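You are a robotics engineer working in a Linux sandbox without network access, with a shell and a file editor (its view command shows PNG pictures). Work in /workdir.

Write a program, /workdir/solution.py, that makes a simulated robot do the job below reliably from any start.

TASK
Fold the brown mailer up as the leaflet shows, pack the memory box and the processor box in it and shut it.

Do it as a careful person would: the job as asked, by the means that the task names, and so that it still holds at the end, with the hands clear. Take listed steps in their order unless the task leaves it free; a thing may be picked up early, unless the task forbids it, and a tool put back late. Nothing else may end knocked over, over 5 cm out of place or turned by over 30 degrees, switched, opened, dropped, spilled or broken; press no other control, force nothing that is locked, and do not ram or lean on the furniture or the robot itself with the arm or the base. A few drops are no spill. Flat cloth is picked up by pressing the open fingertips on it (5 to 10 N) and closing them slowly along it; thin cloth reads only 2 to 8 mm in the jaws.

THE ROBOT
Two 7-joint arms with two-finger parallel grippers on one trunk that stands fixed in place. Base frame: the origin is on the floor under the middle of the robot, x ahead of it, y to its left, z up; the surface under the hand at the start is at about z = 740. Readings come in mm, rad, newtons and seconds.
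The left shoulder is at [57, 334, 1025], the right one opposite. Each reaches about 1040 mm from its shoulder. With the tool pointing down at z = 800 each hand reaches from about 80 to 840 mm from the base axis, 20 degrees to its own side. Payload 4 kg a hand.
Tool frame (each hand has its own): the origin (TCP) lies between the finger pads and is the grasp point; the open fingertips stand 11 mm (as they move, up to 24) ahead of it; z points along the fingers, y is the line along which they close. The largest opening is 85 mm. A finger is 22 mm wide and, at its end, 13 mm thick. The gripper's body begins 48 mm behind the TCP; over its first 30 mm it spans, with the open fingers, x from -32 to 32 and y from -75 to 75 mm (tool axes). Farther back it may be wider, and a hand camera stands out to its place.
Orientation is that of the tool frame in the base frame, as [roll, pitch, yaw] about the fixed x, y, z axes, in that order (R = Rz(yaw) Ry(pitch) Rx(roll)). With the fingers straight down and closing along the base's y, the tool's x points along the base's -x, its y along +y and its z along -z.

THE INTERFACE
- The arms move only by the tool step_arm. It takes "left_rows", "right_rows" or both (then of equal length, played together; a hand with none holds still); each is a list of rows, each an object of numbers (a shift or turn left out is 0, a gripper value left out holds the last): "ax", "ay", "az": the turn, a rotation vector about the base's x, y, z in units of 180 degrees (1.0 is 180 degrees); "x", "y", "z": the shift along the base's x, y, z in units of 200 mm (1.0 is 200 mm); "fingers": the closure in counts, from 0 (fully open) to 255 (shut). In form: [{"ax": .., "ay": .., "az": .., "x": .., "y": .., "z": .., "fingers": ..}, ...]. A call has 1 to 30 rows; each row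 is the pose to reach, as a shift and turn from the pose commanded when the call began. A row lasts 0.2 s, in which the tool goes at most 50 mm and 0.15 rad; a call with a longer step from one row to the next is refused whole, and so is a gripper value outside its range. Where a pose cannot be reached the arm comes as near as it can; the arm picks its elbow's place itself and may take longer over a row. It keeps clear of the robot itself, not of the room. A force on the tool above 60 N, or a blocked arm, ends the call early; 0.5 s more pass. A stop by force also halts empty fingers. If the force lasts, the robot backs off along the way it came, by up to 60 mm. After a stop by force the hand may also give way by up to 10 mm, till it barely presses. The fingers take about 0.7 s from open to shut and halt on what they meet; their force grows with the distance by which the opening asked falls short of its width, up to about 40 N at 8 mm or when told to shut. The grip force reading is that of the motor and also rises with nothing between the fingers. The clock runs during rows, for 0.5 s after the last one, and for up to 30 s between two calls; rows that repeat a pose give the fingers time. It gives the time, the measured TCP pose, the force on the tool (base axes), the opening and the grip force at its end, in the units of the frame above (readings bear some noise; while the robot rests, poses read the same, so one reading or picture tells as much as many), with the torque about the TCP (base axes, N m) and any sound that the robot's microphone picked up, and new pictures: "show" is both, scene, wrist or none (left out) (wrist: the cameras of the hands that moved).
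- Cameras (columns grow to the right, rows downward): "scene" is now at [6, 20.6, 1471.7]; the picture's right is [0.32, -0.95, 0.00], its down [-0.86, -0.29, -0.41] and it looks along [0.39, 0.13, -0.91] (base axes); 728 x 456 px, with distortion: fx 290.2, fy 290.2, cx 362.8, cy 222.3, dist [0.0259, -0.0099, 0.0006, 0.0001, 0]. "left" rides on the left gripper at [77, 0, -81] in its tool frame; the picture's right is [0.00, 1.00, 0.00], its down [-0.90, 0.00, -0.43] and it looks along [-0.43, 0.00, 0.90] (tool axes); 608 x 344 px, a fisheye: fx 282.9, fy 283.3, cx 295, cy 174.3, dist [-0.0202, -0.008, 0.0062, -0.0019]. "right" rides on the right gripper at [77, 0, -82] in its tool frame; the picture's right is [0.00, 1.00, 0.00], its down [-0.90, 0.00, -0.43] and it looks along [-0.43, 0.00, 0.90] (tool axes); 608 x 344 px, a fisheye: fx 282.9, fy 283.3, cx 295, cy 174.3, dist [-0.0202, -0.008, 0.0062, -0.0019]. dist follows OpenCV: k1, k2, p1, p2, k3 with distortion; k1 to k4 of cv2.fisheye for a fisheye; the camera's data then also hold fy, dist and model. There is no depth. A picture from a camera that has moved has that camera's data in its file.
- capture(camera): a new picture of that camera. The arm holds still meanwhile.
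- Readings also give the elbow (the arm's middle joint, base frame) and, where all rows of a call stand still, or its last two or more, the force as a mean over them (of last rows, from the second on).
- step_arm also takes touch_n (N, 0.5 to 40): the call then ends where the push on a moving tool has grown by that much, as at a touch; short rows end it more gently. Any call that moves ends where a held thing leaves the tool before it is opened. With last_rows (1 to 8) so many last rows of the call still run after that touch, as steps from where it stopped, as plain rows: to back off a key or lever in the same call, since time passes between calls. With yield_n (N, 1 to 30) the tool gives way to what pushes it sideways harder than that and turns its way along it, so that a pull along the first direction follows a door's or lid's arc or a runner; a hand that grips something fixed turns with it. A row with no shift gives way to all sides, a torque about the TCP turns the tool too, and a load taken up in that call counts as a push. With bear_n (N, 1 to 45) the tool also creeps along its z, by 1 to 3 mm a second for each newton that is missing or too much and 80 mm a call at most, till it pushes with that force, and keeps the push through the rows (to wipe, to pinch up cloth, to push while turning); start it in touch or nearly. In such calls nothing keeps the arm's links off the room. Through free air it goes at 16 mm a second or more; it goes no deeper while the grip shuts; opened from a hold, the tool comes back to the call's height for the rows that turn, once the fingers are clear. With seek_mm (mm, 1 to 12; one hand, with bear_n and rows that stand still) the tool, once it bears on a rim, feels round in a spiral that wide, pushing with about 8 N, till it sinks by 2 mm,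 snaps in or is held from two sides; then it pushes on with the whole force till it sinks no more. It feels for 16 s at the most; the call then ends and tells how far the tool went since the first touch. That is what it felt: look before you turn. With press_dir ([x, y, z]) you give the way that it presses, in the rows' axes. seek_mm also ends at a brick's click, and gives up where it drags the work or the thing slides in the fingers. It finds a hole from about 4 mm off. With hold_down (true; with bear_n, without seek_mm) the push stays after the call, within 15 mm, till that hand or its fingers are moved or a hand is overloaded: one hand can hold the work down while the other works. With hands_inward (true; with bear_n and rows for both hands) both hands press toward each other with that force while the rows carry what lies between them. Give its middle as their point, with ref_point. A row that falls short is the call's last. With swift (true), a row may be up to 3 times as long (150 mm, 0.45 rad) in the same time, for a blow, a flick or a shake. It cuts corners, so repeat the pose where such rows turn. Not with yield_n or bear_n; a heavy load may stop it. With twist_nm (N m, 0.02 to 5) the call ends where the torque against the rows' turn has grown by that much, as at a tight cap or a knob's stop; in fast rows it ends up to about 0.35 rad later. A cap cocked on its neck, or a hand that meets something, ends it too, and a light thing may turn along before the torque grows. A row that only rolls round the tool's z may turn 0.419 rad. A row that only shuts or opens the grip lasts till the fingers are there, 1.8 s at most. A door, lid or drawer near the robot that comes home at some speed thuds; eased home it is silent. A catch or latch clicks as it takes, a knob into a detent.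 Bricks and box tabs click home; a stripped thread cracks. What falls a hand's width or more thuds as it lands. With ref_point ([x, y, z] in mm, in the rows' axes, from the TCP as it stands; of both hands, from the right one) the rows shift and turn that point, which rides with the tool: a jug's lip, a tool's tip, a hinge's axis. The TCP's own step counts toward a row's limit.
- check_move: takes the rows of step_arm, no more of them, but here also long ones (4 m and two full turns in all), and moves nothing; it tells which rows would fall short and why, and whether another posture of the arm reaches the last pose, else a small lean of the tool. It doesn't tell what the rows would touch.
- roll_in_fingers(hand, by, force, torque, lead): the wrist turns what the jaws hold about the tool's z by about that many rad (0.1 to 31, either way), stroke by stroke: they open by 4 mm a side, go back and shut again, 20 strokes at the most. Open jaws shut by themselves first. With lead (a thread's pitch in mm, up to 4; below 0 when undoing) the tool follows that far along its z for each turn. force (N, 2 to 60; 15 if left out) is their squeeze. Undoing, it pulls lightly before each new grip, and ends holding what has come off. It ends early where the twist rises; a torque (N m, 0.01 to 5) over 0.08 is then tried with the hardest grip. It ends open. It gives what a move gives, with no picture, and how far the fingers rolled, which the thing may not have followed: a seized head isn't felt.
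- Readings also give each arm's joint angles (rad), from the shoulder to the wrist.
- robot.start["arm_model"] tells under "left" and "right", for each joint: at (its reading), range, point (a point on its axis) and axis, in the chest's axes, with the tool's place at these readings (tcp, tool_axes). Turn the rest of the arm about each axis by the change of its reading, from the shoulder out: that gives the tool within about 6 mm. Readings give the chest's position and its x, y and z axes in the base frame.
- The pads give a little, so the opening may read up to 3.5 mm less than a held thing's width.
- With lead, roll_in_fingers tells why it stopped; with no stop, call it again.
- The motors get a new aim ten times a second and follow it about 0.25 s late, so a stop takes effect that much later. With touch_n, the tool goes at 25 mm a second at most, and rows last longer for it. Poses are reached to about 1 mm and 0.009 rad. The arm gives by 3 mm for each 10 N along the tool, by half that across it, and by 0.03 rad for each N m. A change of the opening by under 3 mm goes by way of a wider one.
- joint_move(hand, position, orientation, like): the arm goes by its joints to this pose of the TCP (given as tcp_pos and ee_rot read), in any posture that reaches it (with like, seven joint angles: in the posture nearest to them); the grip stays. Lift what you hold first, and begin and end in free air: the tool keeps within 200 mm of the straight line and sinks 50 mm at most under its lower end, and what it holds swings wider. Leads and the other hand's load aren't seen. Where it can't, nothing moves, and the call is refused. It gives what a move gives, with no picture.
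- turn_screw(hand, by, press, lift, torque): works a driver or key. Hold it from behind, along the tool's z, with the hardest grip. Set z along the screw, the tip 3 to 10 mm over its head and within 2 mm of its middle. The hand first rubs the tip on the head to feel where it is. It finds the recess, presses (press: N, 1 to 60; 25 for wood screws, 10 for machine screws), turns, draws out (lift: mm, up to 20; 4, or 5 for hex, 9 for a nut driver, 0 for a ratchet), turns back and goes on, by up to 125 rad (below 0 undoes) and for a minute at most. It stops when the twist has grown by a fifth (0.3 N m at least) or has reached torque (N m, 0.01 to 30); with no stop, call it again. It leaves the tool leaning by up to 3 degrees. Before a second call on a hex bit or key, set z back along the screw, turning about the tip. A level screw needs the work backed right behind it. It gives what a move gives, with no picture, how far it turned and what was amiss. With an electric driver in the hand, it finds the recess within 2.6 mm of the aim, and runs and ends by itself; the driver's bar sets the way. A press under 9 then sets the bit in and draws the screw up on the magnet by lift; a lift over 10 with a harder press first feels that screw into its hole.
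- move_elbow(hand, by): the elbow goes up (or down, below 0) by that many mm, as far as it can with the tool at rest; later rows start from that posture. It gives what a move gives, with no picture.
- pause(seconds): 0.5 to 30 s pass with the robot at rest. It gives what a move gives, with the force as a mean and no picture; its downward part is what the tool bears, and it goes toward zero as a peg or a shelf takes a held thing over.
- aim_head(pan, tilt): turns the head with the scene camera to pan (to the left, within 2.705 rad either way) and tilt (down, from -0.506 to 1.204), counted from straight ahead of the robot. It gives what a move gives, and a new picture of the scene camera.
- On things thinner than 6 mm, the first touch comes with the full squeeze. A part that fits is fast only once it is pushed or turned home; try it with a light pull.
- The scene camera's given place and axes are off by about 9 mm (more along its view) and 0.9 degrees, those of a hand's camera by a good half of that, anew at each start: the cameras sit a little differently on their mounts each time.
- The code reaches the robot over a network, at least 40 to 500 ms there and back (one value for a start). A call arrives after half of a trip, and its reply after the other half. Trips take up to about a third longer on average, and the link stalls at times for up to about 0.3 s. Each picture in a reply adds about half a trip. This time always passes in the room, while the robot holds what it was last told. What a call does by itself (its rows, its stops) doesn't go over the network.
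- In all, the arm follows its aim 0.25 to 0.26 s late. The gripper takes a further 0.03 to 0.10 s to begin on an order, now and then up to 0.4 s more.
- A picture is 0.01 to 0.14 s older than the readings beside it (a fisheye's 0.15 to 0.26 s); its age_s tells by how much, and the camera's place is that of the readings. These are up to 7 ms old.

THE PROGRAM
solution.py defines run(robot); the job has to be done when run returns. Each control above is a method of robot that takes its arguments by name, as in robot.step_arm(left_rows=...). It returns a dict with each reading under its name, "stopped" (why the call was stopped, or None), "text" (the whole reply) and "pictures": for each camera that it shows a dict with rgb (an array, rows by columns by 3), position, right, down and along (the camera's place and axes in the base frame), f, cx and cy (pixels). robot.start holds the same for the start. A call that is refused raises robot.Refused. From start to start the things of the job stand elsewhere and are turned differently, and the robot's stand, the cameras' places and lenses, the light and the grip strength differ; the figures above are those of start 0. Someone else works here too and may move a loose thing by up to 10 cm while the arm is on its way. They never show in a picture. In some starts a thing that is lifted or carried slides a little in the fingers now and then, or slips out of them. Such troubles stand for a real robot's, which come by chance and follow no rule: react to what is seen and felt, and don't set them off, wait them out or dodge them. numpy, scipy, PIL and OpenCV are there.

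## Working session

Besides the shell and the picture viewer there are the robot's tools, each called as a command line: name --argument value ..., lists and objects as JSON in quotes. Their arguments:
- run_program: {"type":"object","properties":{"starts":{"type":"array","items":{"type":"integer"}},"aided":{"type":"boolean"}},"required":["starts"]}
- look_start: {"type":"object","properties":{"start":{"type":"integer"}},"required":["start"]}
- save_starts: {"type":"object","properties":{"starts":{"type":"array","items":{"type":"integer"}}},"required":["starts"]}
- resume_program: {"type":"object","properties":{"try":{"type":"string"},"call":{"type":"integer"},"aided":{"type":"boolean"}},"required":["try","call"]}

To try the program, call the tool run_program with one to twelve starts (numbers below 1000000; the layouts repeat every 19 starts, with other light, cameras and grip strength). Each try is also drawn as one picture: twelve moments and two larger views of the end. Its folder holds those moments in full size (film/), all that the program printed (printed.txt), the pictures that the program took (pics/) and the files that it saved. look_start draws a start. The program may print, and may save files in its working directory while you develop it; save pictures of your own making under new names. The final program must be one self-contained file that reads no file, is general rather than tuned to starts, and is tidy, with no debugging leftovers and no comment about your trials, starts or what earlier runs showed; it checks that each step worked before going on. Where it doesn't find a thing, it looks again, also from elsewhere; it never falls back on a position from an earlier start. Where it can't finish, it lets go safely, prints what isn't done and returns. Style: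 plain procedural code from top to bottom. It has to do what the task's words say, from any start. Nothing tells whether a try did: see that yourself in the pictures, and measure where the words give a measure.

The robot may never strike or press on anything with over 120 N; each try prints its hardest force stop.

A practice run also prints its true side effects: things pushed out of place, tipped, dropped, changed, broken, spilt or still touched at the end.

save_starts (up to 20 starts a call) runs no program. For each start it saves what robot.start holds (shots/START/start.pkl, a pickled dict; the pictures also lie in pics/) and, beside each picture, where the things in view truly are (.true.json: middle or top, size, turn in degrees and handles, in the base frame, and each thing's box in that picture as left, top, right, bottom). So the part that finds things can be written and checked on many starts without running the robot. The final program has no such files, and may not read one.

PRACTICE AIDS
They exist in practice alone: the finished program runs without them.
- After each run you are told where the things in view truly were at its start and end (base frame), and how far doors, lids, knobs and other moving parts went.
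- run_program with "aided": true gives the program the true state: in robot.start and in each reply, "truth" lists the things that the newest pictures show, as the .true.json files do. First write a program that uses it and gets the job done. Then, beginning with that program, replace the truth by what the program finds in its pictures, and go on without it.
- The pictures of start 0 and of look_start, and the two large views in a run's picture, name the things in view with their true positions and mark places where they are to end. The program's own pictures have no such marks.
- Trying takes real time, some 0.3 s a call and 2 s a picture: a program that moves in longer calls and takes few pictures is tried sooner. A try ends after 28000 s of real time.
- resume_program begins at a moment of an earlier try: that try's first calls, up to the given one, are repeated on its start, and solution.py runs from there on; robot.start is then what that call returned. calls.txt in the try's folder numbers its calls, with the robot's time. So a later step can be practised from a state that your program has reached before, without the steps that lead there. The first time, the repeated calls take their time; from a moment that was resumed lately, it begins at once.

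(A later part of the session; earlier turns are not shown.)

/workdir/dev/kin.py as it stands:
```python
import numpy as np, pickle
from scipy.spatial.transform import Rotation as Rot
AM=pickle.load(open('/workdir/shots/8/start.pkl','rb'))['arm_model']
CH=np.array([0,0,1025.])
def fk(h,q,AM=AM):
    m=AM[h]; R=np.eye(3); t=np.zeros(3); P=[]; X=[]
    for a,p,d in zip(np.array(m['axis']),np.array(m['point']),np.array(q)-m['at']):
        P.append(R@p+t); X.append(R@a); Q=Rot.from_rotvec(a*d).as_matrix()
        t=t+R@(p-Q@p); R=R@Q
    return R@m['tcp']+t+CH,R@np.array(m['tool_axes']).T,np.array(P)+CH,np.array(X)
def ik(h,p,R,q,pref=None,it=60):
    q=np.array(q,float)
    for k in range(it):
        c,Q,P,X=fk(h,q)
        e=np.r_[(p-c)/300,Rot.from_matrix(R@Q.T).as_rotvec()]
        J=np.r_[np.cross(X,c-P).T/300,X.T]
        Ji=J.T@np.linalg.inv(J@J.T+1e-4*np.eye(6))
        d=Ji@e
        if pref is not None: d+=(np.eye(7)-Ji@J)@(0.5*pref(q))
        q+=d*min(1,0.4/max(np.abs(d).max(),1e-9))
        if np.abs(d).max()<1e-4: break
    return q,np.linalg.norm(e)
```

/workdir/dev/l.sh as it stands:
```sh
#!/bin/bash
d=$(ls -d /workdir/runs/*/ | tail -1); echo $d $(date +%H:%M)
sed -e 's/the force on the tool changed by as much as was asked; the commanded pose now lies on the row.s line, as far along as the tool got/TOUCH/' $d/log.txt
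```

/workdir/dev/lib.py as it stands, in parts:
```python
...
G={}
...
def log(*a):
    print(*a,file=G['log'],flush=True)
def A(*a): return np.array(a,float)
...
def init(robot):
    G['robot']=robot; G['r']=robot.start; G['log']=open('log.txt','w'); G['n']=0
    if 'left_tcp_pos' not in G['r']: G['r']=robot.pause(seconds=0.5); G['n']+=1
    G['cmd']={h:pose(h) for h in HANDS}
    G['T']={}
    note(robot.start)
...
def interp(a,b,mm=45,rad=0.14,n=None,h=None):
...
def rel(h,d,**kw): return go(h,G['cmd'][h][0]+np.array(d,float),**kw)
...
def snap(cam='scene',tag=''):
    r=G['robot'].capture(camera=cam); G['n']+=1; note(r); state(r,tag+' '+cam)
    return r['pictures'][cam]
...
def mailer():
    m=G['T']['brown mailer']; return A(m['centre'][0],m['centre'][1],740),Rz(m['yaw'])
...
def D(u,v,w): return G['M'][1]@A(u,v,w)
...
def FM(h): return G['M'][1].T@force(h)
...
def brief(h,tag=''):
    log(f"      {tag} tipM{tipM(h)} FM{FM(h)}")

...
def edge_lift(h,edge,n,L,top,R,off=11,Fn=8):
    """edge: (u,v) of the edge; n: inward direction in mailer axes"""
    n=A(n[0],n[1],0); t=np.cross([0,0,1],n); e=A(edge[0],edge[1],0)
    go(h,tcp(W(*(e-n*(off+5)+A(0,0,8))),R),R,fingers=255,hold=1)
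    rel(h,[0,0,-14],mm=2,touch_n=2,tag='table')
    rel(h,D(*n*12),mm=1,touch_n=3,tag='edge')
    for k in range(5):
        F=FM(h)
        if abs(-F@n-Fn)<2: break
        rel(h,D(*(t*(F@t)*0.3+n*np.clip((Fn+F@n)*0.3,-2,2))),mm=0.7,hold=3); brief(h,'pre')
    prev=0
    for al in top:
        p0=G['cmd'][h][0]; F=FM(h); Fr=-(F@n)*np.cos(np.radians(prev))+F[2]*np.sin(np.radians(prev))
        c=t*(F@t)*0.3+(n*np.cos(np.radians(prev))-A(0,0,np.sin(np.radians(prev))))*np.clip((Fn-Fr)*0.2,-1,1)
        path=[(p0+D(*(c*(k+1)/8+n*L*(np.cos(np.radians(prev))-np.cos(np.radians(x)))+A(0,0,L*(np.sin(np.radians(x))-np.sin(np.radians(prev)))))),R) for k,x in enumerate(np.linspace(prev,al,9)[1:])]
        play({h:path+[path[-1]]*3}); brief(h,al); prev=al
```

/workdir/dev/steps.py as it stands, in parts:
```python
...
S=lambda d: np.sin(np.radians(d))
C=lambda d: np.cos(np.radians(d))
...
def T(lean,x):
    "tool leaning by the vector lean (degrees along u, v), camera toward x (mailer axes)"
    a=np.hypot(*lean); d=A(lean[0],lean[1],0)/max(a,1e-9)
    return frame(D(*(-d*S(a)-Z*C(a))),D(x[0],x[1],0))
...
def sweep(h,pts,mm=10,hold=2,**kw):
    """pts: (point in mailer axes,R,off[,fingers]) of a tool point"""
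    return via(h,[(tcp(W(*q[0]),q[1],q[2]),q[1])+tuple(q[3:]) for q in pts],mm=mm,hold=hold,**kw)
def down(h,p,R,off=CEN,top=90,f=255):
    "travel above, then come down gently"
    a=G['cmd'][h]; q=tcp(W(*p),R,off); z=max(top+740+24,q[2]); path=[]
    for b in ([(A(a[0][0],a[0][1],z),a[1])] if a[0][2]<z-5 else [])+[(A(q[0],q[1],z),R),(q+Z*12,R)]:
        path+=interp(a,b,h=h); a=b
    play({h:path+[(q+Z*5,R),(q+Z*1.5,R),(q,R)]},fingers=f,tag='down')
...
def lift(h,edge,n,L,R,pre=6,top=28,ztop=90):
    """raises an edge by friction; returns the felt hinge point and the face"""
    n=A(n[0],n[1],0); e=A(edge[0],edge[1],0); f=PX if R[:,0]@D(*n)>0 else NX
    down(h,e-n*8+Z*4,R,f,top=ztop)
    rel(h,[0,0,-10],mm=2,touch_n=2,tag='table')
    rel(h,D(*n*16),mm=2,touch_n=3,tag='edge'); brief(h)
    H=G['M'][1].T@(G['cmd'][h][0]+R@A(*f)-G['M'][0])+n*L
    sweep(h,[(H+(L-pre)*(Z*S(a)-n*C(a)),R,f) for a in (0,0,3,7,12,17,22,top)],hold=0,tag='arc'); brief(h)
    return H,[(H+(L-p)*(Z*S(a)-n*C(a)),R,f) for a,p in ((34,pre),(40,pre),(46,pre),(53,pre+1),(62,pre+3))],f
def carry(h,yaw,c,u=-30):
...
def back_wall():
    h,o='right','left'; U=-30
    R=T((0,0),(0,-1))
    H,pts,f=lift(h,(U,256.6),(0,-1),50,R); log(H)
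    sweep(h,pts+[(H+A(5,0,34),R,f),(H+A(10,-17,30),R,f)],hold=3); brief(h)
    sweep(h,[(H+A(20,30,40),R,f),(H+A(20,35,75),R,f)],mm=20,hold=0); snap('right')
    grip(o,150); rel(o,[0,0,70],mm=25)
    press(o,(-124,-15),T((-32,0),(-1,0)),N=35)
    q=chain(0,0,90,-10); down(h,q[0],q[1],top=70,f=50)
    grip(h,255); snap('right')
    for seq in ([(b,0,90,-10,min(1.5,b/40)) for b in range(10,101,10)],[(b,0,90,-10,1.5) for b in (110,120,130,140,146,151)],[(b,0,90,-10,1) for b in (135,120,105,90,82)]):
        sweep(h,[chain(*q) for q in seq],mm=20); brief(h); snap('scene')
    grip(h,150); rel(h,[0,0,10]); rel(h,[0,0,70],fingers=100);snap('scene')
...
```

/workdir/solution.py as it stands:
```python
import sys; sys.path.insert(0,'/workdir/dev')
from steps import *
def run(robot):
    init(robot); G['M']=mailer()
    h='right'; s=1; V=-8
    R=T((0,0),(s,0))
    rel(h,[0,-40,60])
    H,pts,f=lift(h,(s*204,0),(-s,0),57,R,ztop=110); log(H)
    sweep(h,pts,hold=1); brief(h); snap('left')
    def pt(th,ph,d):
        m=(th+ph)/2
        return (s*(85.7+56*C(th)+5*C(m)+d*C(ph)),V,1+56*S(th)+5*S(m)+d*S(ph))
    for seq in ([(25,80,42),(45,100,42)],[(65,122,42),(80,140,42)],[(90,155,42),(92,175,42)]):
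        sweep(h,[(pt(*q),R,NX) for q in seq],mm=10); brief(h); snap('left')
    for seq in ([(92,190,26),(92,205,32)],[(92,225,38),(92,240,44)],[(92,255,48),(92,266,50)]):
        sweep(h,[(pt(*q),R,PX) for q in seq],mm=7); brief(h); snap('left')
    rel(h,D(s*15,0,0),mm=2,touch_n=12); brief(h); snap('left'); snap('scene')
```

```bash
cd /workdir && bash dev/l.sh; python3 dev/m.py -c 3 -s 0.8 left scene
```

```text
/workdir/runs/025_start10/ 10:20
[1] 151.0  R p[ 324.3 -375.1  879.8] e[-0.9 -0.9 -0.7] a[-0.1  0.   0.2] F[-0.1  0.2  0. ] g0.0 
[2] 156.6 down R p[ 327.2 -383.7  875.3] e[0.4 0.1 0.6] a[-0.1  0.  -0.1] F[-0.6  0.2  1.1] g0.0 
[3] 159.0 down R p[ 326.2 -385.1  769. ] e[-0.8 -0.1  1.1] a[ 0.  -0.   0.1] F[-0.8  0.2  0.5] g0.0 
[4] 160.7 table R p[ 327.  -385.3  764. ] e[-0.  -0.3  0. ] a[ 0.  -0.   0.1] F[-0.3 -0.9  0.3] g0.0 stopped in row 5 (right hand): TOUCH
[5] 161.7 edge R p[ 326.7 -384.4  764. ] e[-0.3  0.   0. ] a[ 0.  -0.   0.1] F[0.5 0.3 0.2] g0.0 stopped in row 2 (right hand): TOUCH
       tipM[222.4  -0.3   0.1] FM[-0.3  0.5  0.2]
[6] 163.9 arc R p[ 325.8 -373.5  786.7] e[-1.2 -1.1 -1.2] a[ 0.  -0.1  0.1] F[ 0.4  0.3 -0.1] g0.0 
       tipM[211.5  -1.2  22.8] FM[-0.3  0.4 -0.1]
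[154.4   0.    0.1]
[7] 165.8  R p[ 327.4 -351.4  805.3] e[ 0.4 -1.5 -1.1] a[ 0.  -0.1  0.1] F[0.2 0.4 0.1] g0.0 
       tipM[189.4   0.4  41.4] FM[-0.4  0.2  0.1]
[8] SEEN  left: ([327.0, -163.0, 741.0], -91.0, 0) F=60 B=59 Lid=0 Lfe=-7 Lbe=-1 Low=0 Lwt=1 Rfe=81 Rbe=92 Row=0 Rwt=0 Riw=-0
[9] 168.7  R p[ 320.3 -292.8  850.2] e[ 1.3 -0.3 -0.4] a[ 0.  -0.1  0.1] F[ 0.4  0.  -0.5] g0.0 
       tipM[130.8  -6.7  86.3] FM[ 0.   0.4 -0.5]
[10] SEEN  left: ([327.0, -163.0, 741.0], -91.0, 0) F=60 B=59 Lfe=-7 Lbe=-1 Low=0 Lwt=1 Rfe=81 Rbe=92 Row=0 Rwt=0 Riw=-0 Rwg=0
[11] 171.4  R p[ 318.4 -234.3  849.9] e[-0.6  0.2 -1.8] a[ 0.  -0.   0.1] F[-1.1  0.6  0.1] g0.0 
       tipM[72.3 -8.6 86. ] FM[-0.6 -1.1  0.1]
[12] SEEN  left: ([327.0, -163.0, 741.0], -91.0, 0) F=60 B=59 Lid=0 Lfe=-7 Lbe=-1 Low=0 Lwt=1 Rfe=81 Rbe=92 Row=0 Rwt=0 Rwg=0
[13] 173.4  R p[ 318.5 -212.8  826. ] e[-0.5 -1.3 -2.2] a[ 0.  -0.   0.1] F[-0.6 -0.2 -1.1] g0.0 
       tipM[50.8 -8.5 62.1] FM[ 0.2 -0.6 -1.1]
[14] SEEN  left: ([327.0, -163.0, 741.0], -91.0, 0) F=60 B=59 Lid=0 Lfe=-7 Lbe=-1 Low=0 Lwt=1 Rfe=81 Rbe=92 Row=0 Rwt=0 Rwg=0
[15] 175.4  R p[ 318.2 -201.9  807.6] e[-0.8 -0.4 -2.4] a[ 0.  -0.   0.1] F[-0.2 -0.1  0.1] g0.0 
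       tipM[39.9 -8.8 43.7] FM[ 0.1 -0.2  0.1]
[16] SEEN  left: ([327.0, -163.0, 741.0], -91.0, 0) F=60 B=59 Lid=0 Lfe=-7 Lbe=-1 Low=0 Lwt=1 Rfe=81 Rbe=92 Row=0 Rwt=0 Rwg=0
[17] 177.6  R p[ 319.3 -208.7  782.1] e[ 0.3 -0.8 -1.9] a[ 0.  -0.   0.1] F[-0.3 -0.4 -0.5] g0.0 
       tipM[46.7 -7.7 18.2] FM[ 0.4 -0.3 -0.5]
[18] SEEN  left: ([327.0, -163.0, 741.0], -91.0, 0) F=60 B=59 Lid=0 Lfe=-7 Lbe=-1 Low=0 Lwt=1 Rfe=81 Rbe=92 Row=0 Rwt=0 Rwg=0
[19] 179.5  R p[ 318.9 -227.4  770.9] e[-0.1 -1.1 -0.2] a[ 0.  -0.   0.1] F[ 0.2 -0.2  0.6] g0.0 
       tipM[65.4 -8.1  7. ] FM[0.2 0.2 0.6]
[20] SEEN  left: ([327.0, -163.0, 741.0], -91.0, 0) F=60 B=59 Lid=0 Lfe=-7 Lbe=-1 Low=0 Lwt=1 Rfe=81 Rbe=92 Row=0 Rwt=0 Riw=-0
[21] 181.9  R p[ 319.2 -242.4  770.7] e[ 0.2 -1.1 -0.4] a[ 0.  -0.   0.1] F[ 0.2  0.6 -0.2] g0.0 
       tipM[80.4 -7.8  6.8] FM[-0.6  0.2 -0.2]
[22] SEEN  left: ([327.0, -163.0, 741.0], -91.0, 0) F=60 B=59 Lid=0 Lfe=-7 Lbe=-1 Low=0 Lwt=1 Rfe=78 Rbe=86 Row=0 Rwt=0 Riw=-0
[23] SEEN  scene: ([327.0, -163.0, 741.0], -91.0, 0) F=60 B=59 Lid=0 Lfe=-7 Lbe=-1 Low=0 Lwt=1 Rfe=78 Rbe=86 Row=0 Rwt=0 Riw=-0
['099_left.png', '102_left.png', '104_left.png', '106_left.png', '108_left.png', '110_left.png', '113_left.png', '115_left.png', '090_scene.png', '116_scene.png'] (1746, 1456)
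```

View /workdir/tmp/a.png

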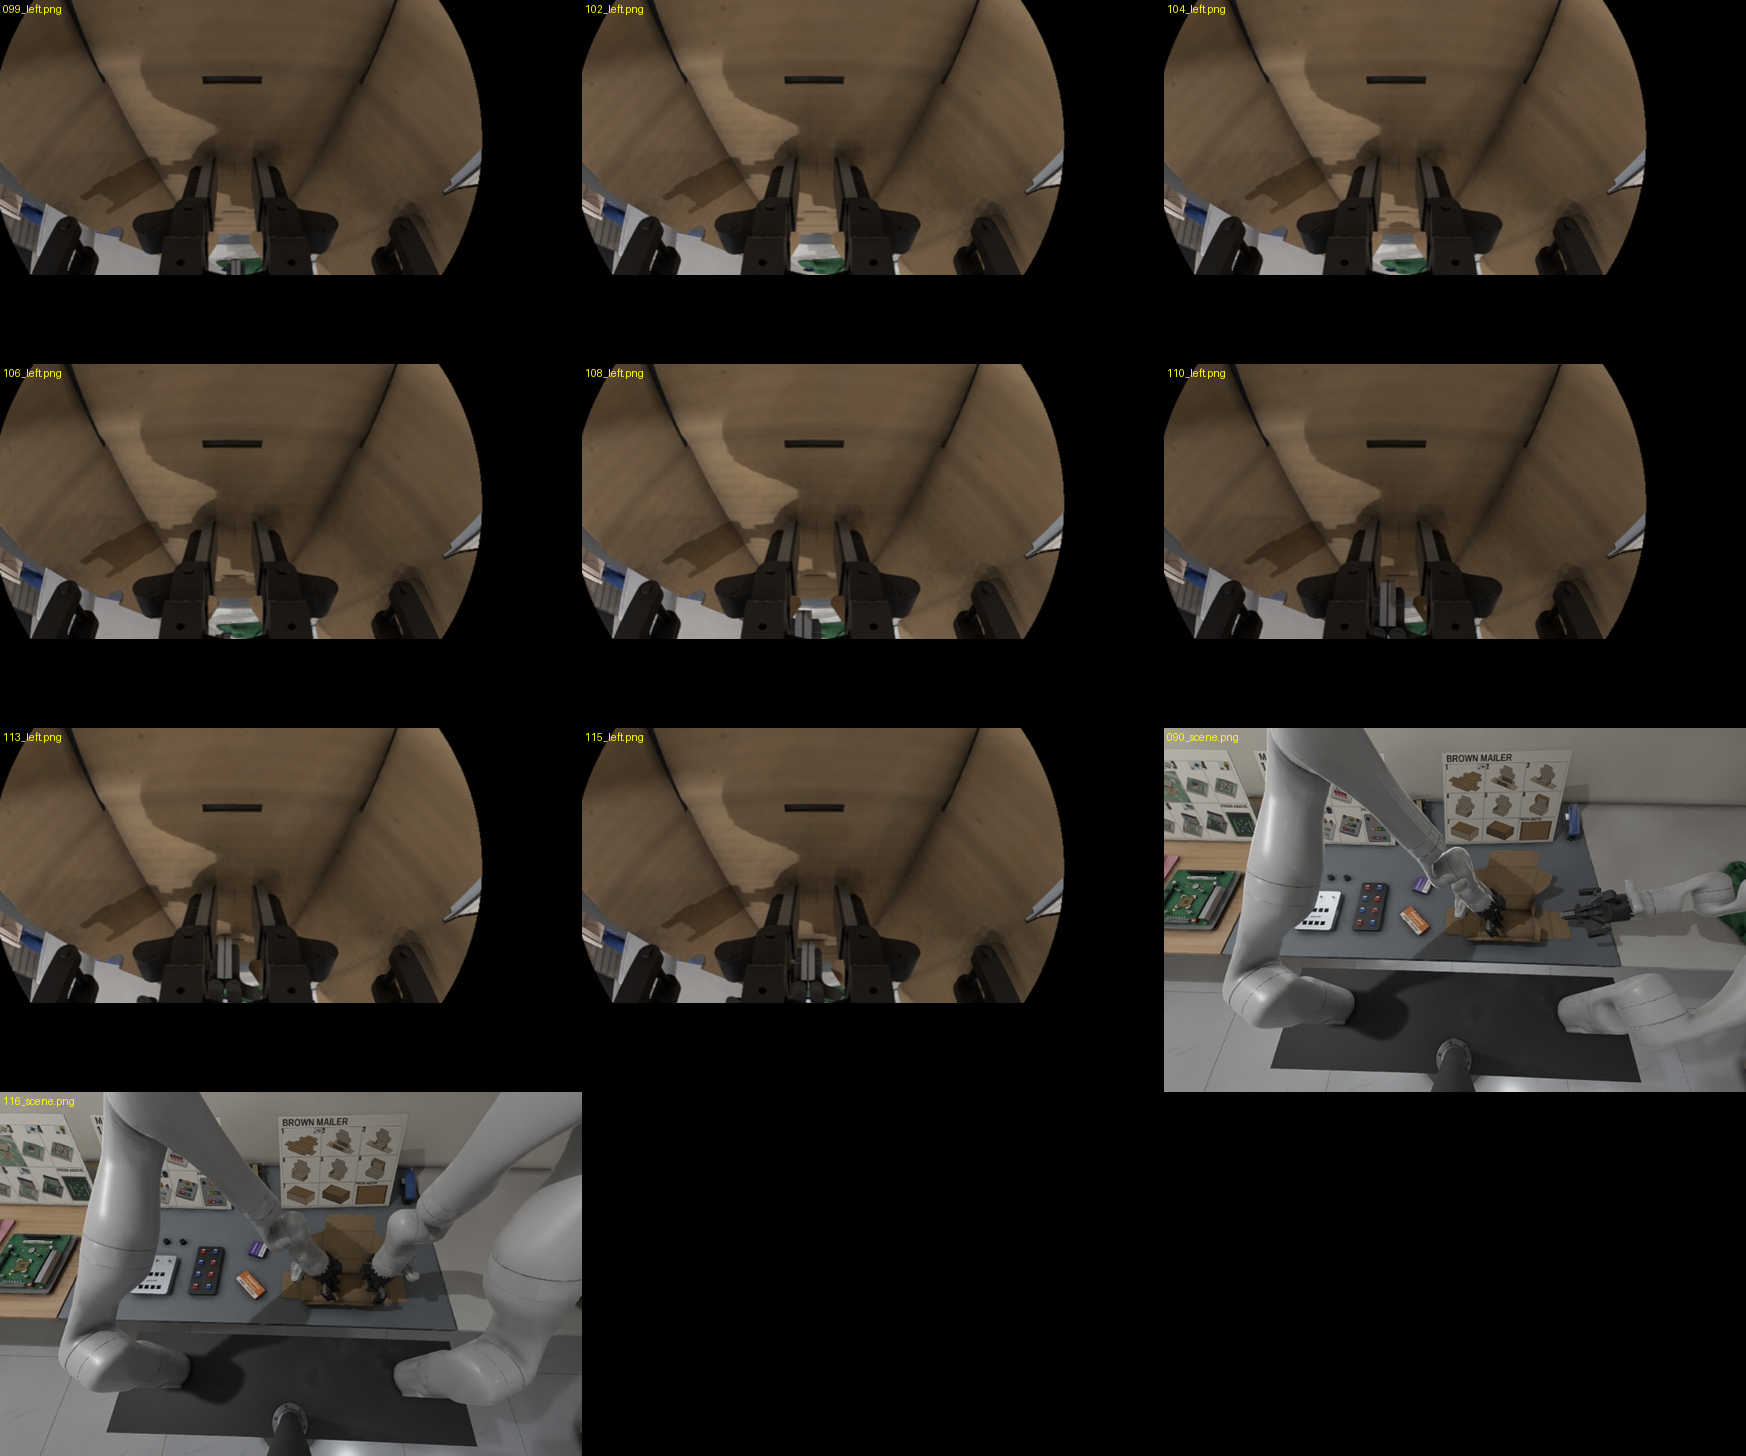

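```bash
cd /workdir && python3 - <<'E'
s=open('dev/steps.py').read()
a=s.index("    rel(h,D(*n*16),mm=2,touch_n=3,tag='edge')"); b=s.index("    return H,[(H+(L-p)")
s=s[:a]+'''    step=11
    for k in range(5):
        rel(h,D(*n*step)+Z*(0.3 if k==0 else 0),mm=3,hold=3,tag='edge'); brief(h)
        F=FM(h); Fn=-F@n-0.7*max(F[2],0)*(-F@n<5)
        if 6.5<Fn<13: break
        step=np.clip((9-Fn)*0.65,-5,5)
    H=G['M'][1].T@(G['cmd'][h][0]+R@A(*f)-G['M'][0])+n*(L-pre)
    sweep(h,[(H+(L-pre)*(Z*S(a)-n*C(a)),R,f) for a in (1,3,7,12,17,22,top)],hold=0,tag='arc'); brief(h)
'''+s[b:]
s=s.replace("down(h,e-n*8+Z*4,R,f,top=ztop)","down(h,e-n*6+Z*4,R,f,top=ztop)")
open('dev/steps.py','w').write(s)
s=open('solution.py').read()
s=s.replace("snap('left')","snap('scene')").replace("snap('scene'); snap('scene')","snap('scene')")
open('solution.py','w').write(s)
E
```

```text
(no output)
```

resume_program --try "024_start10" --call 64 --aided true

```text
start 10: the program ran to its end; ended at 182 s after 22 calls; force stops 2, the hardest at 75 N; side effects: mailer is still touched; mailer right inner is still touched; picture: runs/026_start10/film.png
truly, at the start (base frame, mm): brown mailer middle [455.0, -89.0, 741.0], turned 176.0 degrees; memory box middle [321.0, 141.0, 748.0], turned -135.0 degrees; brown mailer inside top [454.0, -93.0, 742.0], turned 176.0 degrees; processor box middle [457.0, 129.0, 748.0], turned -18.0 degrees; key switch middle [439.0, 274.0, 756.0], turned -90.0 degrees; key switch middle [439.0, 316.0, 756.0], turned -90.0 degrees; small knob middle [483.0, 402.0, 748.0], turned -90.0 degrees; key switch middle [395.0, 274.0, 756.0], turned -90.0 degrees; key switch middle [395.0, 316.0, 756.0], turned -90.0 degrees; rubber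 stamp middle [635.0, 115.0, 779.0], turned -100.0 degrees; leaflet middle [737.0, 460.0, 873.0], turned -90.0 degrees; switch holder middle [373.0, 295.0, 747.0], turned -90.0 degrees; small knob middle [483.0, 460.0, 748.0], turned -90.0 degrees; brown mailer lid middle [444.0, -245.0, 741.0], turned to -0.0 degrees (shut 90.0, open 0.0); key switch middle [351.0, 274.0, 756.0], turned -90.0 degrees; key switch middle [351.0, 316.0, 756.0], turned -90.0 degrees
truly, at the end (base frame, mm): brown mailer middle [327.0, -173.0, 741.0], turned -90.0 degrees; memory box middle [321.0, 141.0, 748.0], turned -135.0 degrees; brown mailer inside top [331.0, -173.0, 742.0], turned -90.0 degrees; processor box middle [457.0, 129.0, 748.0], turned -18.0 degrees; brown mailer right inner wall middle [328.0, -222.0, 788.0], turned to 71.8 degrees (shut 90.0, open 0.0); brown mailer right wall top middle [328.0, -249.0, 798.0], turned to 34.8 degrees (shut 90.0, open 0.0); brown mailer right outer wall middle [328.0, -255.0, 769.0], turned to 98.5 degrees (shut 90.0, open 0.0); brown mailer right front ear middle [283.0, -250.0, 774.0], turned to 107.8 degrees (shut 90.0, open 0.0); brown mailer back wall middle [392.0, -173.0, 766.0], turned to 61.6 degrees (shut 90.0, open 0.0); brown mailer right back ear middle [373.0, -249.0, 774.0], turned to 107.6 degrees (shut 90.0, open 0.0); brown mailer front wall middle [264.0, -173.0, 765.0], turned to 62.3 degrees (shut 90.0, open 0.0); brown mailer left outer wall middle [327.0, -59.0, 741.0], turned to -0.0 degrees (shut 90.0, open 0.0); brown mailer left back ear middle [391.0, -67.0, 764.0], turned to -1.2 degrees (shut 90.0, open 0.0); brown mailer left front ear middle [261.0, -68.0, 763.0], turned to -6.7 degrees (shut 90.0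, open 0.0); brown mailer left wall top middle [327.0, -29.0, 741.0], turned to 0.8 degrees (shut 90.0, open 0.0); brown mailer lid middle [429.0, -172.0, 834.0], turned to 0.2 degrees (shut 90.0, open 0.0)
truly, parts that move: brown mailer lid turns from 90 (shut) to 0 (open) degrees: -0 at the start, -0 to 0.3 on the way, 0.2 at the end; brown mailer back wall turns from 90 (shut) to 0 (open) degrees: 59.2 at the start, 59.2 to 62.5 on the way, 61.6 at the end; brown mailer front wall turns from 90 (shut) to 0 (open) degrees: 60.2 at the start, 60.2 to 62.8 on the way, 62.3 at the end; brown mailer right inner wall turns from 90 (shut) to 0 (open) degrees: -0 at the start, -0 to 71.8 on the way, 71.8 at the end; brown mailer right wall top turns from 90 (shut) to 0 (open) degrees: 0.2 at the start, 0.1 to 36.1 on the way, 34.8 at the end; brown mailer left outer wall turns from 90 (shut) to 0 (open) degrees: 0 at the start, 0 to 0 on the way, -0 at the end; brown mailer right outer wall turns from 90 (shut) to 0 (open) degrees: 0 at the start, -0.1 to 110.6 on the way, 98.5 at the end; brown mailer left back ear turns from 90 (shut) to 0 (open) degrees: -1.2 at the start, -1.2 to -1.2 on the way, -1.2 at the end
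```

```bash
cd /workdir && bash dev/l.sh; python3 dev/m.py -c 3 -s 2.5 -crop 370,150,590,290 scene
```

```text
/workdir/runs/026_start10/ 10:23
[1] 151.0  R p[ 324.5 -375.6  879.7] e[-0.7 -1.4 -0.8] a[-0.1  0.   0.2] F[-0.1  0.1  0.1] g0.0 
[2] 156.6 down R p[ 327.6 -382.5  875.5] e[ 0.8 -0.4  0.8] a[-0.1 -0.2 -0. ] F[ 0.6  0.6 -0.2] g0.0 
[3] 159.1 down R p[ 326.1 -383.1  768.4] e[-0.9 -0.1  0.5] a[ 0.   0.1 -0.1] F[-0.8  0.2  0.4] g0.0 
[4] 160.6 table R p[ 326.6 -383.4  764.1] e[-0.4 -0.4  0. ] a[-0.  -0.  -0.1] F[-0.3 -0.9  0.3] g0.0 stopped in row 5 (right hand): TOUCH
[5] 162.6 edge R p[ 326.9 -376.   764. ] e[-0.1 -4.  -0.4] a[-0.7  0.1 -0.5] F[ -2.  -12.7   1.4] g0.0 
       tipM[214.3  -0.1   0.1] FM[12.7 -2.   1.4]
[6] 164.7 arc R p[ 327.2 -370.9  788.6] e[ 0.2 -4.9  0.3] a[-0.5 -0.1 -0.4] F[ 0.2 -9.6  3.7] g0.0 
       tipM[209.1   0.2  24.7] FM[9.6 0.2 3.7]
[148.    0.    0.5]
[7] 166.5  R p[ 327.2 -345.1  805.8] e[ 0.2 -1.6 -1. ] a[ 0.   0.1 -0.1] F[-0.1 -0.1 -0.3] g0.0 
       tipM[183.1   0.2  41.9] FM[ 0.1 -0.1 -0.3]
[8] SEEN  scene: ([327.0, -162.0, 741.0], -90.0, 0) F=60 B=59 Lid=0 Lfe=-7 Lbe=-1 Low=0 Lwt=1 Rfe=81 Rbe=92 Row=6 Rwt=13 Riw=46
[9] 169.4  R p[ 320.4 -293.1  850.1] e[ 1.4 -0.6 -0.5] a[-0.  -0.  -0.1] F[ 0.3 -0.7  0. ] g0.0 
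       tipM[131.1  -6.6  86.2] FM[0.7 0.3 0. ]
[10] SEEN  scene: ([327.0, -162.0, 741.0], -90.0, 0) F=60 B=59 Lfe=-7 Lbe=-1 Low=0 Lwt=1 Rfe=81 Rbe=92 Row=46 Rwt=11 Riw=45 Rwg=0
[11] 172.0  R p[ 318.3 -233.9  850.5] e[-0.7  0.6 -1.2] a[-0.  -0.  -0.1] F[-0.1 -0.3  0.8] g0.0 
       tipM[71.9 -8.7 86.6] FM[ 0.3 -0.1  0.8]
[12] SEEN  scene: ([327.0, -163.0, 741.0], -90.0, 0) F=60 B=59 Lfe=-7 Lbe=-1 Low=0 Lwt=1 Rfe=87 Rbe=92 Row=85 Rwt=10 Riw=45 Rwg=0
[13] 174.0  R p[ 318.3 -211.7  826.8] e[-0.7 -0.2 -1.4] a[ 0.   0.1 -0.1] F[-1.2 -0.4 -0.3] g0.0 
       tipM[49.7 -8.7 62.9] FM[ 0.4 -1.2 -0.3]
[14] SEEN  scene: ([327.0, -163.0, 741.0], -90.0, 0) F=61 B=59 Lid=0 Lfe=-7 Lbe=-1 Low=0 Lwt=1 Rfe=110 Rbe=108 Row=100 Rwt=14 Riw=65
[15] 176.0  R p[ 318.5 -199.7  815.2] e[-0.5  1.8  5.2] a[-0.1 -0.1 -0.2] F[-2.7  2.  20.9] g0.0 
       tipM[37.7 -8.5 51.3] FM[-2.  -2.7 20.9]
[16] SEEN  scene: ([327.0, -163.0, 741.0], -90.0, 0) F=63 B=62 Lid=0 Lfe=-7 Lbe=-1 Low=0 Lwt=1 Rfe=130 Rbe=130 Row=111 Rwt=36 Riw=54
[17] 177.7  R p[ 319.3 -198.6  815.2] e[0. 0. 0.] a[0. 0. 0.] F[-1.2 -0.1  6.1] g0.0 stopped in row 5 (right hand): the force on the tool passed its limit at 73 N (the readings are from after the stop); the commanded pose is now the measured one
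       tipM[36.7 -7.6 51.3] FM[ 0.1 -1.2  6.1]
[18] SEEN  scene: ([327.0, -163.0, 741.0], -90.0, 0) F=63 B=62 Lid=0 Lfe=-7 Lbe=-1 Low=0 Lwt=1 Rfe=128 Rbe=128 Row=109 Rwt=34 Riw=58
[19] 179.5  R p[ 319.4 -199.9  814.7] e[0. 0. 0.] a[0. 0. 0.] F[-1.2  0.8  3.6] g0.0 stopped in row 5 (right hand): the force on the tool passed its limit at 75 N (the readings are from after the stop); the commanded pose is now the measured one
       tipM[37.6 -7.3 50.8] FM[-0.8 -1.2  3.6]
[20] SEEN  scene: ([327.0, -165.0, 741.0], -90.0, 0) F=63 B=62 Lid=0 Lfe=-7 Lbe=-1 Low=0 Lwt=1 Rfe=124 Rbe=123 Row=107 Rwt=33 Riw=62
[21] 181.9  R p[ 319.6 -214.3  814.6] e[ 0.2  0.6 -0.1] a[ 0.1 -0.1 -0. ] F[0.4 0.  2.4] g0.0 
       tipM[52.  -7.  50.7] FM[0.  0.4 2.4]
[22] SEEN  scene: ([327.0, -173.0, 741.0], -90.0, 0) F=62 B=62 Lid=0 Lfe=-7 Lbe=-1 Low=-0 Lwt=1 Rfe=108 Rbe=108 Row=98 Rwt=35 Riw=72
['091_scene.png', '100_scene.png', '102_scene.png', '104_scene.png', '106_scene.png', '108_scene.png', '110_scene.png', '112_scene.png', '114_scene.png'] (1650, 1050)
```

View /workdir/tmp/a.png

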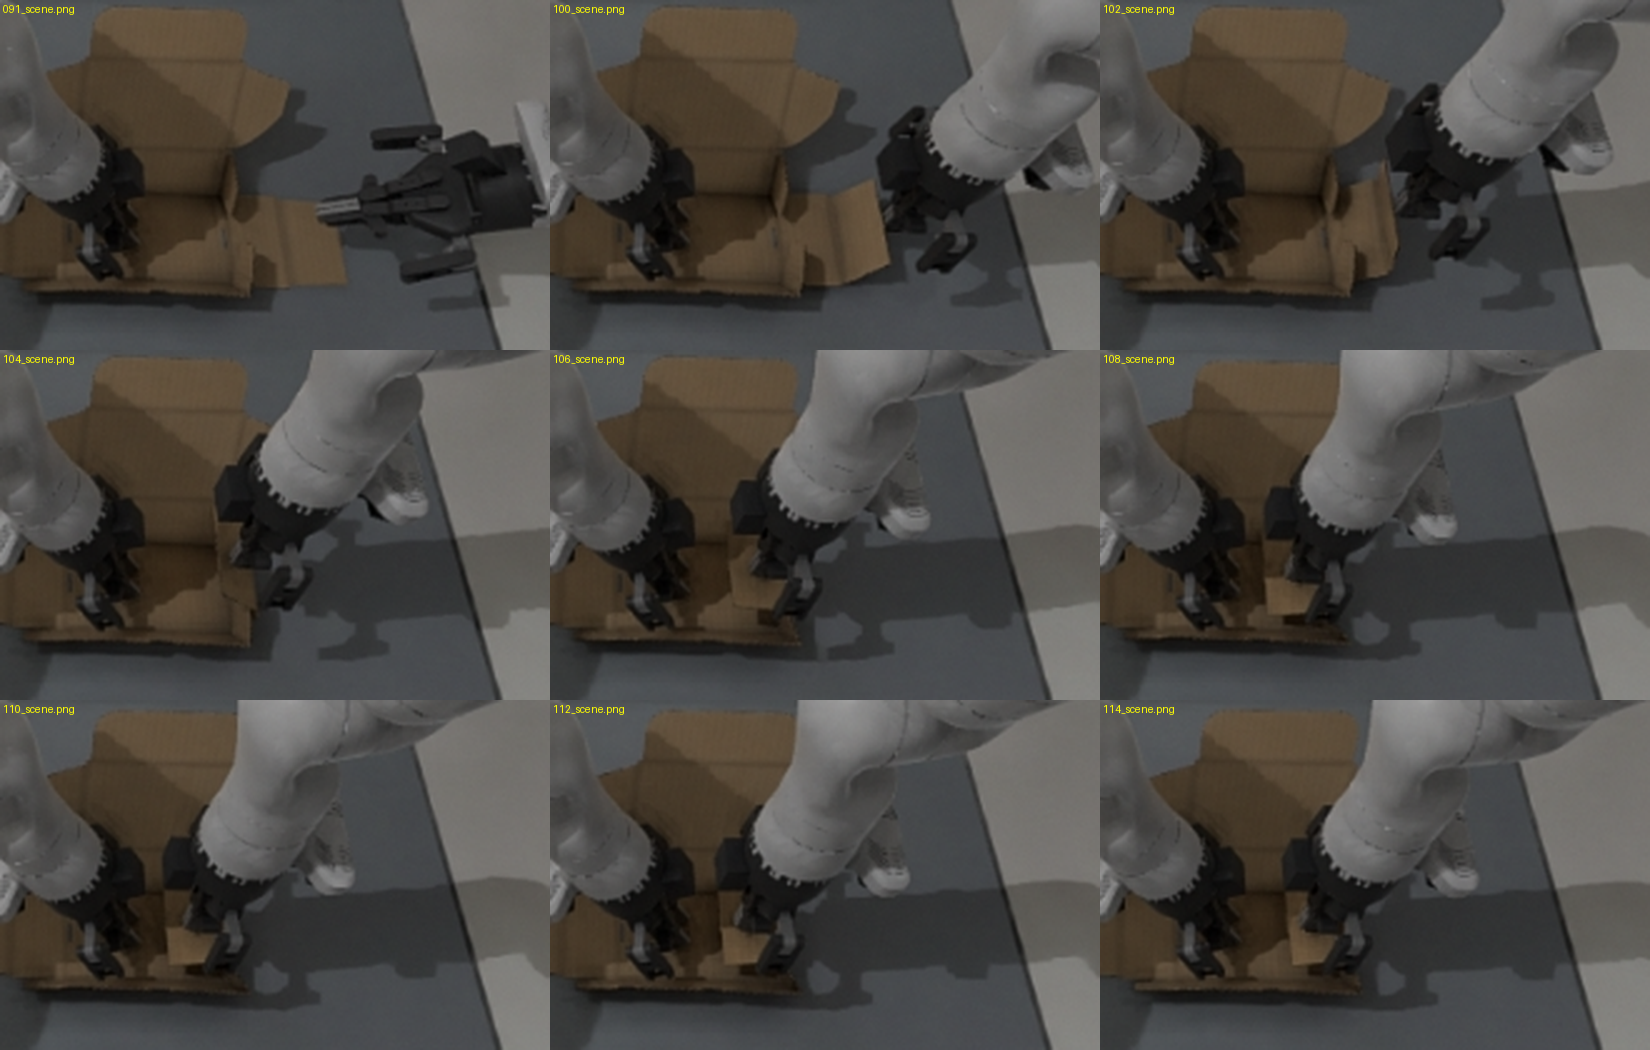

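```bash
cd /workdir && cat > solution.py <<'E'
import sys; sys.path.insert(0,'/workdir/dev')
from steps import *
def run(robot):
    init(robot); G['M']=mailer()
    h='right'; s=1; V=-8
    R=T((0,0),(s,0))
    rel(h,[0,-40,60])
    H,pts,f=lift(h,(s*204,0),(-s,0),57,R,ztop=110); log(H)
    def pt(th,ph,d,dz=0,V=V):
        m=th+np.interp(ph-th,[0,60,90,180],[0,13,20,90])
        return (s*(85.7+56*C(th)+5*C(m)+d*C(ph)+S(ph)),V,1+56*S(th)+5*S(m)+d*S(ph)-C(ph)+dz)
    sweep(h,[pts[0],(pt(2,46,56,-4,0),R,NX),(pt(8,62,57,-6,0),R,NX),(pt(30,85,57,-7,-4),R,NX)],hold=1); brief(h); snap()
    for seq in ([(45,100,50),(65,122,50),(80,140,50)],[(86,155,50),(88,175,50)]):
        sweep(h,[(pt(*q),R,NX) for q in seq],mm=10); brief(h); snap()
    for seq in ([(88,190,28),(88,205,29)],[(88,225,33)],[(88,240,42)],[(88,255,48)],[(88,266,50)]):
        r=sweep(h,[(pt(*q),R,PX) for q in seq],mm=7,touch_n=15); brief(h); snap()
        if r['stopped']: return
    rel(h,D(s*15,0,0),mm=2,touch_n=12); brief(h); snap('right'); snap('scene')
E
```

```text
(no output)
```

resume_program --try "024_start10" --call 64 --aided true

```text
start 10: the program ran to its end; ended at 184 s after 25 calls; force stops 0; side effects: mailer is still touched; picture: runs/027_start10/film.png
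truly, at the start (base frame, mm): brown mailer middle [455.0, -89.0, 741.0], turned 176.0 degrees; memory box middle [321.0, 141.0, 748.0], turned -135.0 degrees; brown mailer inside top [454.0, -93.0, 742.0], turned 176.0 degrees; processor box middle [457.0, 129.0, 748.0], turned -18.0 degrees; key switch middle [439.0, 274.0, 756.0], turned -90.0 degrees; key switch middle [439.0, 316.0, 756.0], turned -90.0 degrees; small knob middle [483.0, 402.0, 748.0], turned -90.0 degrees; key switch middle [395.0, 274.0, 756.0], turned -90.0 degrees; key switch middle [395.0, 316.0, 756.0], turned -90.0 degrees; rubber stamp middle [635.0, 115.0, 779.0], turned -100.0 degrees; leaflet middle [737.0, 460.0, 873.0], turned -90.0 degrees; switch holder middle [373.0, 295.0, 747.0], turned -90.0 degrees; small knob middle [483.0, 460.0, 748.0], turned -90.0 degrees; brown mailer lid middle [444.0, -245.0, 741.0], turned to -0.0 degrees (shut 90.0, open 0.0); key switch middle [351.0, 274.0, 756.0], turned -90.0 degrees; key switch middle [351.0, 316.0, 756.0], turned -90.0 degrees
truly, at the end (base frame, mm): brown mailer middle [327.0, -163.0, 741.0], turned -90.0 degrees; memory box middle [321.0, 141.0, 748.0], turned -135.0 degrees; brown mailer inside top [331.0, -163.0, 742.0], turned -90.0 degrees; processor box middle [457.0, 129.0, 748.0], turned -18.0 degrees; brown mailer right front ear middle [281.0, -251.0, 774.0], turned to 75.5 degrees (shut 90.0, open 0.0); brown mailer right outer wall middle [326.0, -277.0, 741.0], turned to 0.3 degrees (shut 90.0, open 0.0); brown mailer right back ear middle [372.0, -249.0, 775.0], turned to 84.2 degrees (shut 90.0, open 0.0); brown mailer right wall top middle [326.0, -307.0, 741.0], turned to -1.6 degrees (shut 90.0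, open 0.0); brown mailer back wall middle [392.0, -163.0, 765.0], turned to 59.2 degrees (shut 90.0, open 0.0); brown mailer front wall middle [262.0, -162.0, 765.0], turned to 60.3 degrees (shut 90.0, open 0.0); brown mailer left outer wall middle [328.0, -49.0, 741.0], turned to 0.0 degrees (shut 90.0, open 0.0); brown mailer right inner wall middle [325.0, -336.0, 746.0], turned to 11.5 degrees (shut 90.0, open 0.0); brown mailer left back ear middle [393.0, -58.0, 763.0], turned to -1.2 degrees (shut 90.0, open 0.0); brown mailer left front ear middle [261.0, -57.0, 763.0], turned to -6.8 degrees (shut 90.0, open 0.0); brown mailer left wall top middle [328.0, -19.0, 741.0], turned to 1.2 degrees (shut 90.0, open 0.0); brown mailer lid middle [432.0, -164.0, 832.0], turned to 0.3 degrees (shut 90.0, open 0.0)
truly, parts that move: brown mailer lid turns from 90 (shut) to 0 (open) degrees: -0 at the start, -0 to 0.3 on the way, 0.3 at the end; brown mailer back wall turns from 90 (shut) to 0 (open) degrees: 59.2 at the start, 59.2 to 59.2 on the way, 59.2 at the end; brown mailer front wall turns from 90 (shut) to 0 (open) degrees: 60.2 at the start, 60.2 to 60.3 on the way, 60.3 at the end; brown mailer right inner wall turns from 90 (shut) to 0 (open) degrees: -0 at the start, -0 to 13.7 on the way, 11.5 at the end; brown mailer right wall top turns from 90 (shut) to 0 (open) degrees: 0.2 at the start, -1.6 to 10.9 on the way, -1.6 at the end; brown mailer left outer wall turns from 90 (shut) to 0 (open) degrees: 0 at the start, 0 to 0 on the way, 0 at the end; brown mailer right outer wall turns from 90 (shut) to 0 (open) degrees: 0 at the start, -0.1 to 0.3 on the way, 0.3 at the end; brown mailer left back ear turns from 90 (shut) to 0 (open) degrees: -1.2 at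 the start, -1.2 to -1.2 on the way, -1.2 at the end
```

```bash
cd /workdir && bash dev/l.sh | tail -n +8
```

```text
[6] 164.6 arc R p[ 327.2 -371.   788.1] e[ 0.2 -5.  -0. ] a[-0.7 -0.2 -0.2] F[  0.  -10.3   3.9] g0.0 
       tipM[209.3   0.3  24.2] FM[10.3 -0.   3.9]
[148.    0.    0.3]
[7] 167.5  R p[ 323.2 -316.9  845.2] e[ 0.2 -0.  -0.7] a[-0.1 -0.1  0.1] F[ 0.1  0.7 -0.6] g0.0 
       tipM[154.9  -3.8  81.3] FM[-0.7  0.1 -0.6]
[8] SEEN  scene: ([327.0, -162.0, 741.0], -90.0, 0) F=60 B=59 Lfe=-7 Lbe=-1 Low=0 Lwt=1 Rfe=81 Rbe=92 Row=0 Rwt=-2 Riw=12 Rwg=0
[9] 170.7  R p[ 319.7 -230.3  856.9] e[ 0.7  0.2 -1. ] a[-0.1 -0.1  0.1] F[-0.5 -0.5  0.3] g0.0 
       tipM[68.3 -7.3 93. ] FM[ 0.5 -0.5  0.3]
[10] SEEN  scene: ([327.0, -163.0, 741.0], -90.0, 0) F=60 B=59 Lid=0 Lfe=-7 Lbe=-1 Low=0 Lwt=1 Rfe=81 Rbe=92 Row=0 Rwt=-2 Rwg=0
[11] 172.7  R p[ 318.8 -208.8  829.6] e[-0.2  0.6 -1.4] a[-0.1 -0.1  0.1] F[-0.2 -0.1  0. ] g0.0 
       tipM[46.8 -8.2 65.7] FM[ 0.1 -0.2  0. ]
[12] SEEN  scene: ([327.0, -163.0, 741.0], -90.0, 0) F=60 B=59 Lid=0 Lfe=-7 Lbe=-1 Low=0 Lwt=1 Rfe=81 Rbe=92 Row=0 Rwt=-2 Rwg=0
[13] 174.6  R p[ 318.  -208.7  811.3] e[-1.   0.1 -2.1] a[-0.1 -0.1  0.1] F[ 0.1 -0.9 -1. ] g0.0 
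       tipM[46.7 -9.  47.4] FM[ 0.9  0.1 -1. ]
[14] SEEN  scene: ([327.0, -163.0, 741.0], -90.0, 0) F=60 B=59 Lid=0 Lfe=-7 Lbe=-1 Low=0 Lwt=1 Rfe=81 Rbe=92 Row=0 Rwt=-2 Rwg=0
[15] 176.3  R p[ 317.4 -210.6  799.6] e[-1.6 -0.1 -1.5] a[-0.1 -0.1  0.1] F[-0.7 -0.3  0.2] g0.0 
       tipM[48.6 -9.6 35.7] FM[ 0.3 -0.7  0.2]
[16] SEEN  scene: ([327.0, -163.0, 741.0], -90.0, 0) F=60 B=59 Lid=0 Lfe=-7 Lbe=-1 Low=0 Lwt=1 Rfe=81 Rbe=92 Row=0 Rwt=-2 Rwg=0
[17] 178.1  R p[ 318.2 -211.9  785.8] e[-0.8  0.3 -1.2] a[-0.1 -0.1  0.1] F[-0.6  0.8  0.3] g0.0 
       tipM[49.9 -8.8 21.9] FM[-0.8 -0.6  0.3]
[18] SEEN  scene: ([327.0, -163.0, 741.0], -90.0, 0) F=60 B=59 Lid=0 Lfe=-7 Lbe=-1 Low=0 Lwt=1 Rfe=81 Rbe=92 Row=0 Rwt=-2 Riw=12
[19] 179.9  R p[ 319.2 -221.6  776.5] e[ 0.2 -1.2  0.7] a[-0.1 -0.1  0.1] F[ 0.6 -0.9  0.2] g0.0 
       tipM[59.6 -7.8 12.6] FM[0.9 0.6 0.2]
[20] SEEN  scene: ([327.0, -163.0, 741.0], -90.0, 0) F=60 B=59 Lid=0 Lfe=-7 Lbe=-1 Low=0 Lwt=1 Rfe=81 Rbe=92 Row=0 Rwt=-2 Riw=12
[21] 181.5  R p[ 318.9 -229.8  770.8] e[-0.1 -0.6 -0.6] a[-0.1 -0.1  0.1] F[ 0.2 -0.4 -0.1] g0.0 
       tipM[67.8 -8.1  6.9] FM[ 0.4  0.2 -0.1]
[22] SEEN  scene: ([327.0, -163.0, 741.0], -90.0, 0) F=60 B=59 Lid=0 Lfe=-7 Lbe=-1 Low=0 Lwt=1 Rfe=81 Rbe=92 Row=0 Rwt=-2 Riw=12
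[23] 184.0  R p[ 318.5 -243.9  770.8] e[-0.5  0.3 -0.6] a[-0.1 -0.1  0.1] F[-1.5 -0.8 -0.5] g0.0 
       tipM[81.9 -8.5  6.9] FM[ 0.8 -1.5 -0.5]
[24] SEEN  right: ([327.0, -163.0, 741.0], -90.0, 0) F=60 B=59 Lid=0 Lfe=-7 Lbe=-1 Low=0 Lwt=1 Rfe=76 Rbe=84 Row=0 Rwt=-2 Riw=12
[25] SEEN  scene: ([327.0, -163.0, 741.0], -90.0, 0) F=60 B=59 Lid=0 Lfe=-7 Lbe=-1 Low=0 Lwt=1 Rfe=76 Rbe=84 Row=0 Rwt=-2 Riw=12
```

```bash
cd /workdir && python3 - <<'E'
s=open('solution.py').read()
s=s.replace("[pts[0],(pt(2,46,56,-4,0),R,NX),(pt(8,62,57,-6,0),R,NX),(pt(30,85,57,-7,-4),R,NX)]","pts[:3]+[(pt(8,64,57,-9,0),R,NX),(pt(30,85,57,-9,-4),R,NX)]")
s=s.replace("[(45,100,50),(65,122,50),(80,140,50)],[(86,155,50),(88,175,50)]","[(45,100,48),(65,122,48),(80,140,48)],[(86,155,48),(88,175,48)]").replace("(88,190,28),(88,205,29)],[(88,225,33)]","(88,190,26),(88,205,27)],[(88,225,32)]")
s=s.replace("brief(h); snap()\n    for seq in ([(45","brief(h); snap()\n    if now('right inner wall')<25: return\n    for seq in ([(45")
open('solution.py','w').write(s)
E
```

```text
(no output)
```

resume_program --try "024_start10" --call 64 --aided true

```text
start 10: the program ran to its end; ended at 184 s after 25 calls; force stops 0; side effects: mailer is still touched; picture: runs/028_start10/film.png
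truly, at the start (base frame, mm): brown mailer middle [455.0, -89.0, 741.0], turned 176.0 degrees; memory box middle [321.0, 141.0, 748.0], turned -135.0 degrees; brown mailer inside top [454.0, -93.0, 742.0], turned 176.0 degrees; processor box middle [457.0, 129.0, 748.0], turned -18.0 degrees; key switch middle [439.0, 274.0, 756.0], turned -90.0 degrees; key switch middle [439.0, 316.0, 756.0], turned -90.0 degrees; small knob middle [483.0, 402.0, 748.0], turned -90.0 degrees; key switch middle [395.0, 274.0, 756.0], turned -90.0 degrees; key switch middle [395.0, 316.0, 756.0], turned -90.0 degrees; rubber stamp middle [635.0, 115.0, 779.0], turned -100.0 degrees; leaflet middle [737.0, 460.0, 873.0], turned -90.0 degrees; switch holder middle [373.0, 295.0, 747.0], turned -90.0 degrees; small knob middle [483.0, 460.0, 748.0], turned -90.0 degrees; brown mailer lid middle [444.0, -245.0, 741.0], turned to -0.0 degrees (shut 90.0, open 0.0); key switch middle [351.0, 274.0, 756.0], turned -90.0 degrees; key switch middle [351.0, 316.0, 756.0], turned -90.0 degrees
truly, at the end (base frame, mm): brown mailer middle [327.0, -163.0, 741.0], turned -90.0 degrees; memory box middle [321.0, 141.0, 748.0], turned -135.0 degrees; brown mailer inside top [331.0, -163.0, 742.0], turned -90.0 degrees; processor box middle [457.0, 129.0, 748.0], turned -18.0 degrees; brown mailer right front ear middle [281.0, -252.0, 774.0], turned to 74.3 degrees (shut 90.0, open 0.0); brown mailer right outer wall middle [326.0, -277.0, 743.0], turned to 3.4 degrees (shut 90.0, open 0.0); brown mailer right back ear middle [372.0, -249.0, 775.0], turned to 82.8 degrees (shut 90.0, open 0.0); brown mailer right wall top middle [326.0, -307.0, 744.0], turned to -1.5 degrees (shut 90.0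, open 0.0); brown mailer back wall middle [392.0, -163.0, 765.0], turned to 59.2 degrees (shut 90.0, open 0.0); brown mailer front wall middle [262.0, -162.0, 765.0], turned to 60.3 degrees (shut 90.0, open 0.0); brown mailer left outer wall middle [328.0, -49.0, 741.0], turned to 0.0 degrees (shut 90.0, open 0.0); brown mailer right inner wall middle [325.0, -334.0, 757.0], turned to 24.4 degrees (shut 90.0, open 0.0); brown mailer left back ear middle [393.0, -58.0, 763.0], turned to -1.2 degrees (shut 90.0, open 0.0); brown mailer left front ear middle [261.0, -57.0, 763.0], turned to -6.8 degrees (shut 90.0, open 0.0); brown mailer left wall top middle [328.0, -19.0, 741.0], turned to 1.2 degrees (shut 90.0, open 0.0); brown mailer lid middle [432.0, -164.0, 832.0], turned to 0.3 degrees (shut 90.0, open 0.0)
truly, parts that move: brown mailer lid turns from 90 (shut) to 0 (open) degrees: -0 at the start, -0 to 0.3 on the way, 0.3 at the end; brown mailer back wall turns from 90 (shut) to 0 (open) degrees: 59.2 at the start, 59.2 to 59.2 on the way, 59.2 at the end; brown mailer front wall turns from 90 (shut) to 0 (open) degrees: 60.2 at the start, 60.2 to 60.3 on the way, 60.3 at the end; brown mailer right inner wall turns from 90 (shut) to 0 (open) degrees: -0 at the start, -0 to 54.8 on the way, 24.4 at the end; brown mailer right wall top turns from 90 (shut) to 0 (open) degrees: 0.2 at the start, -1.5 to 13 on the way, -1.5 at the end; brown mailer left outer wall turns from 90 (shut) to 0 (open) degrees: 0 at the start, 0 to 0 on the way, 0 at the end; brown mailer right outer wall turns from 90 (shut) to 0 (open) degrees: 0 at the start, -0.1 to 20.6 on the way, 3.4 at the end; brown mailer left back ear turns from 90 (shut) to 0 (open) degrees: -1.2 at the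 start, -1.2 to -1.2 on the way, -1.2 at the end
```

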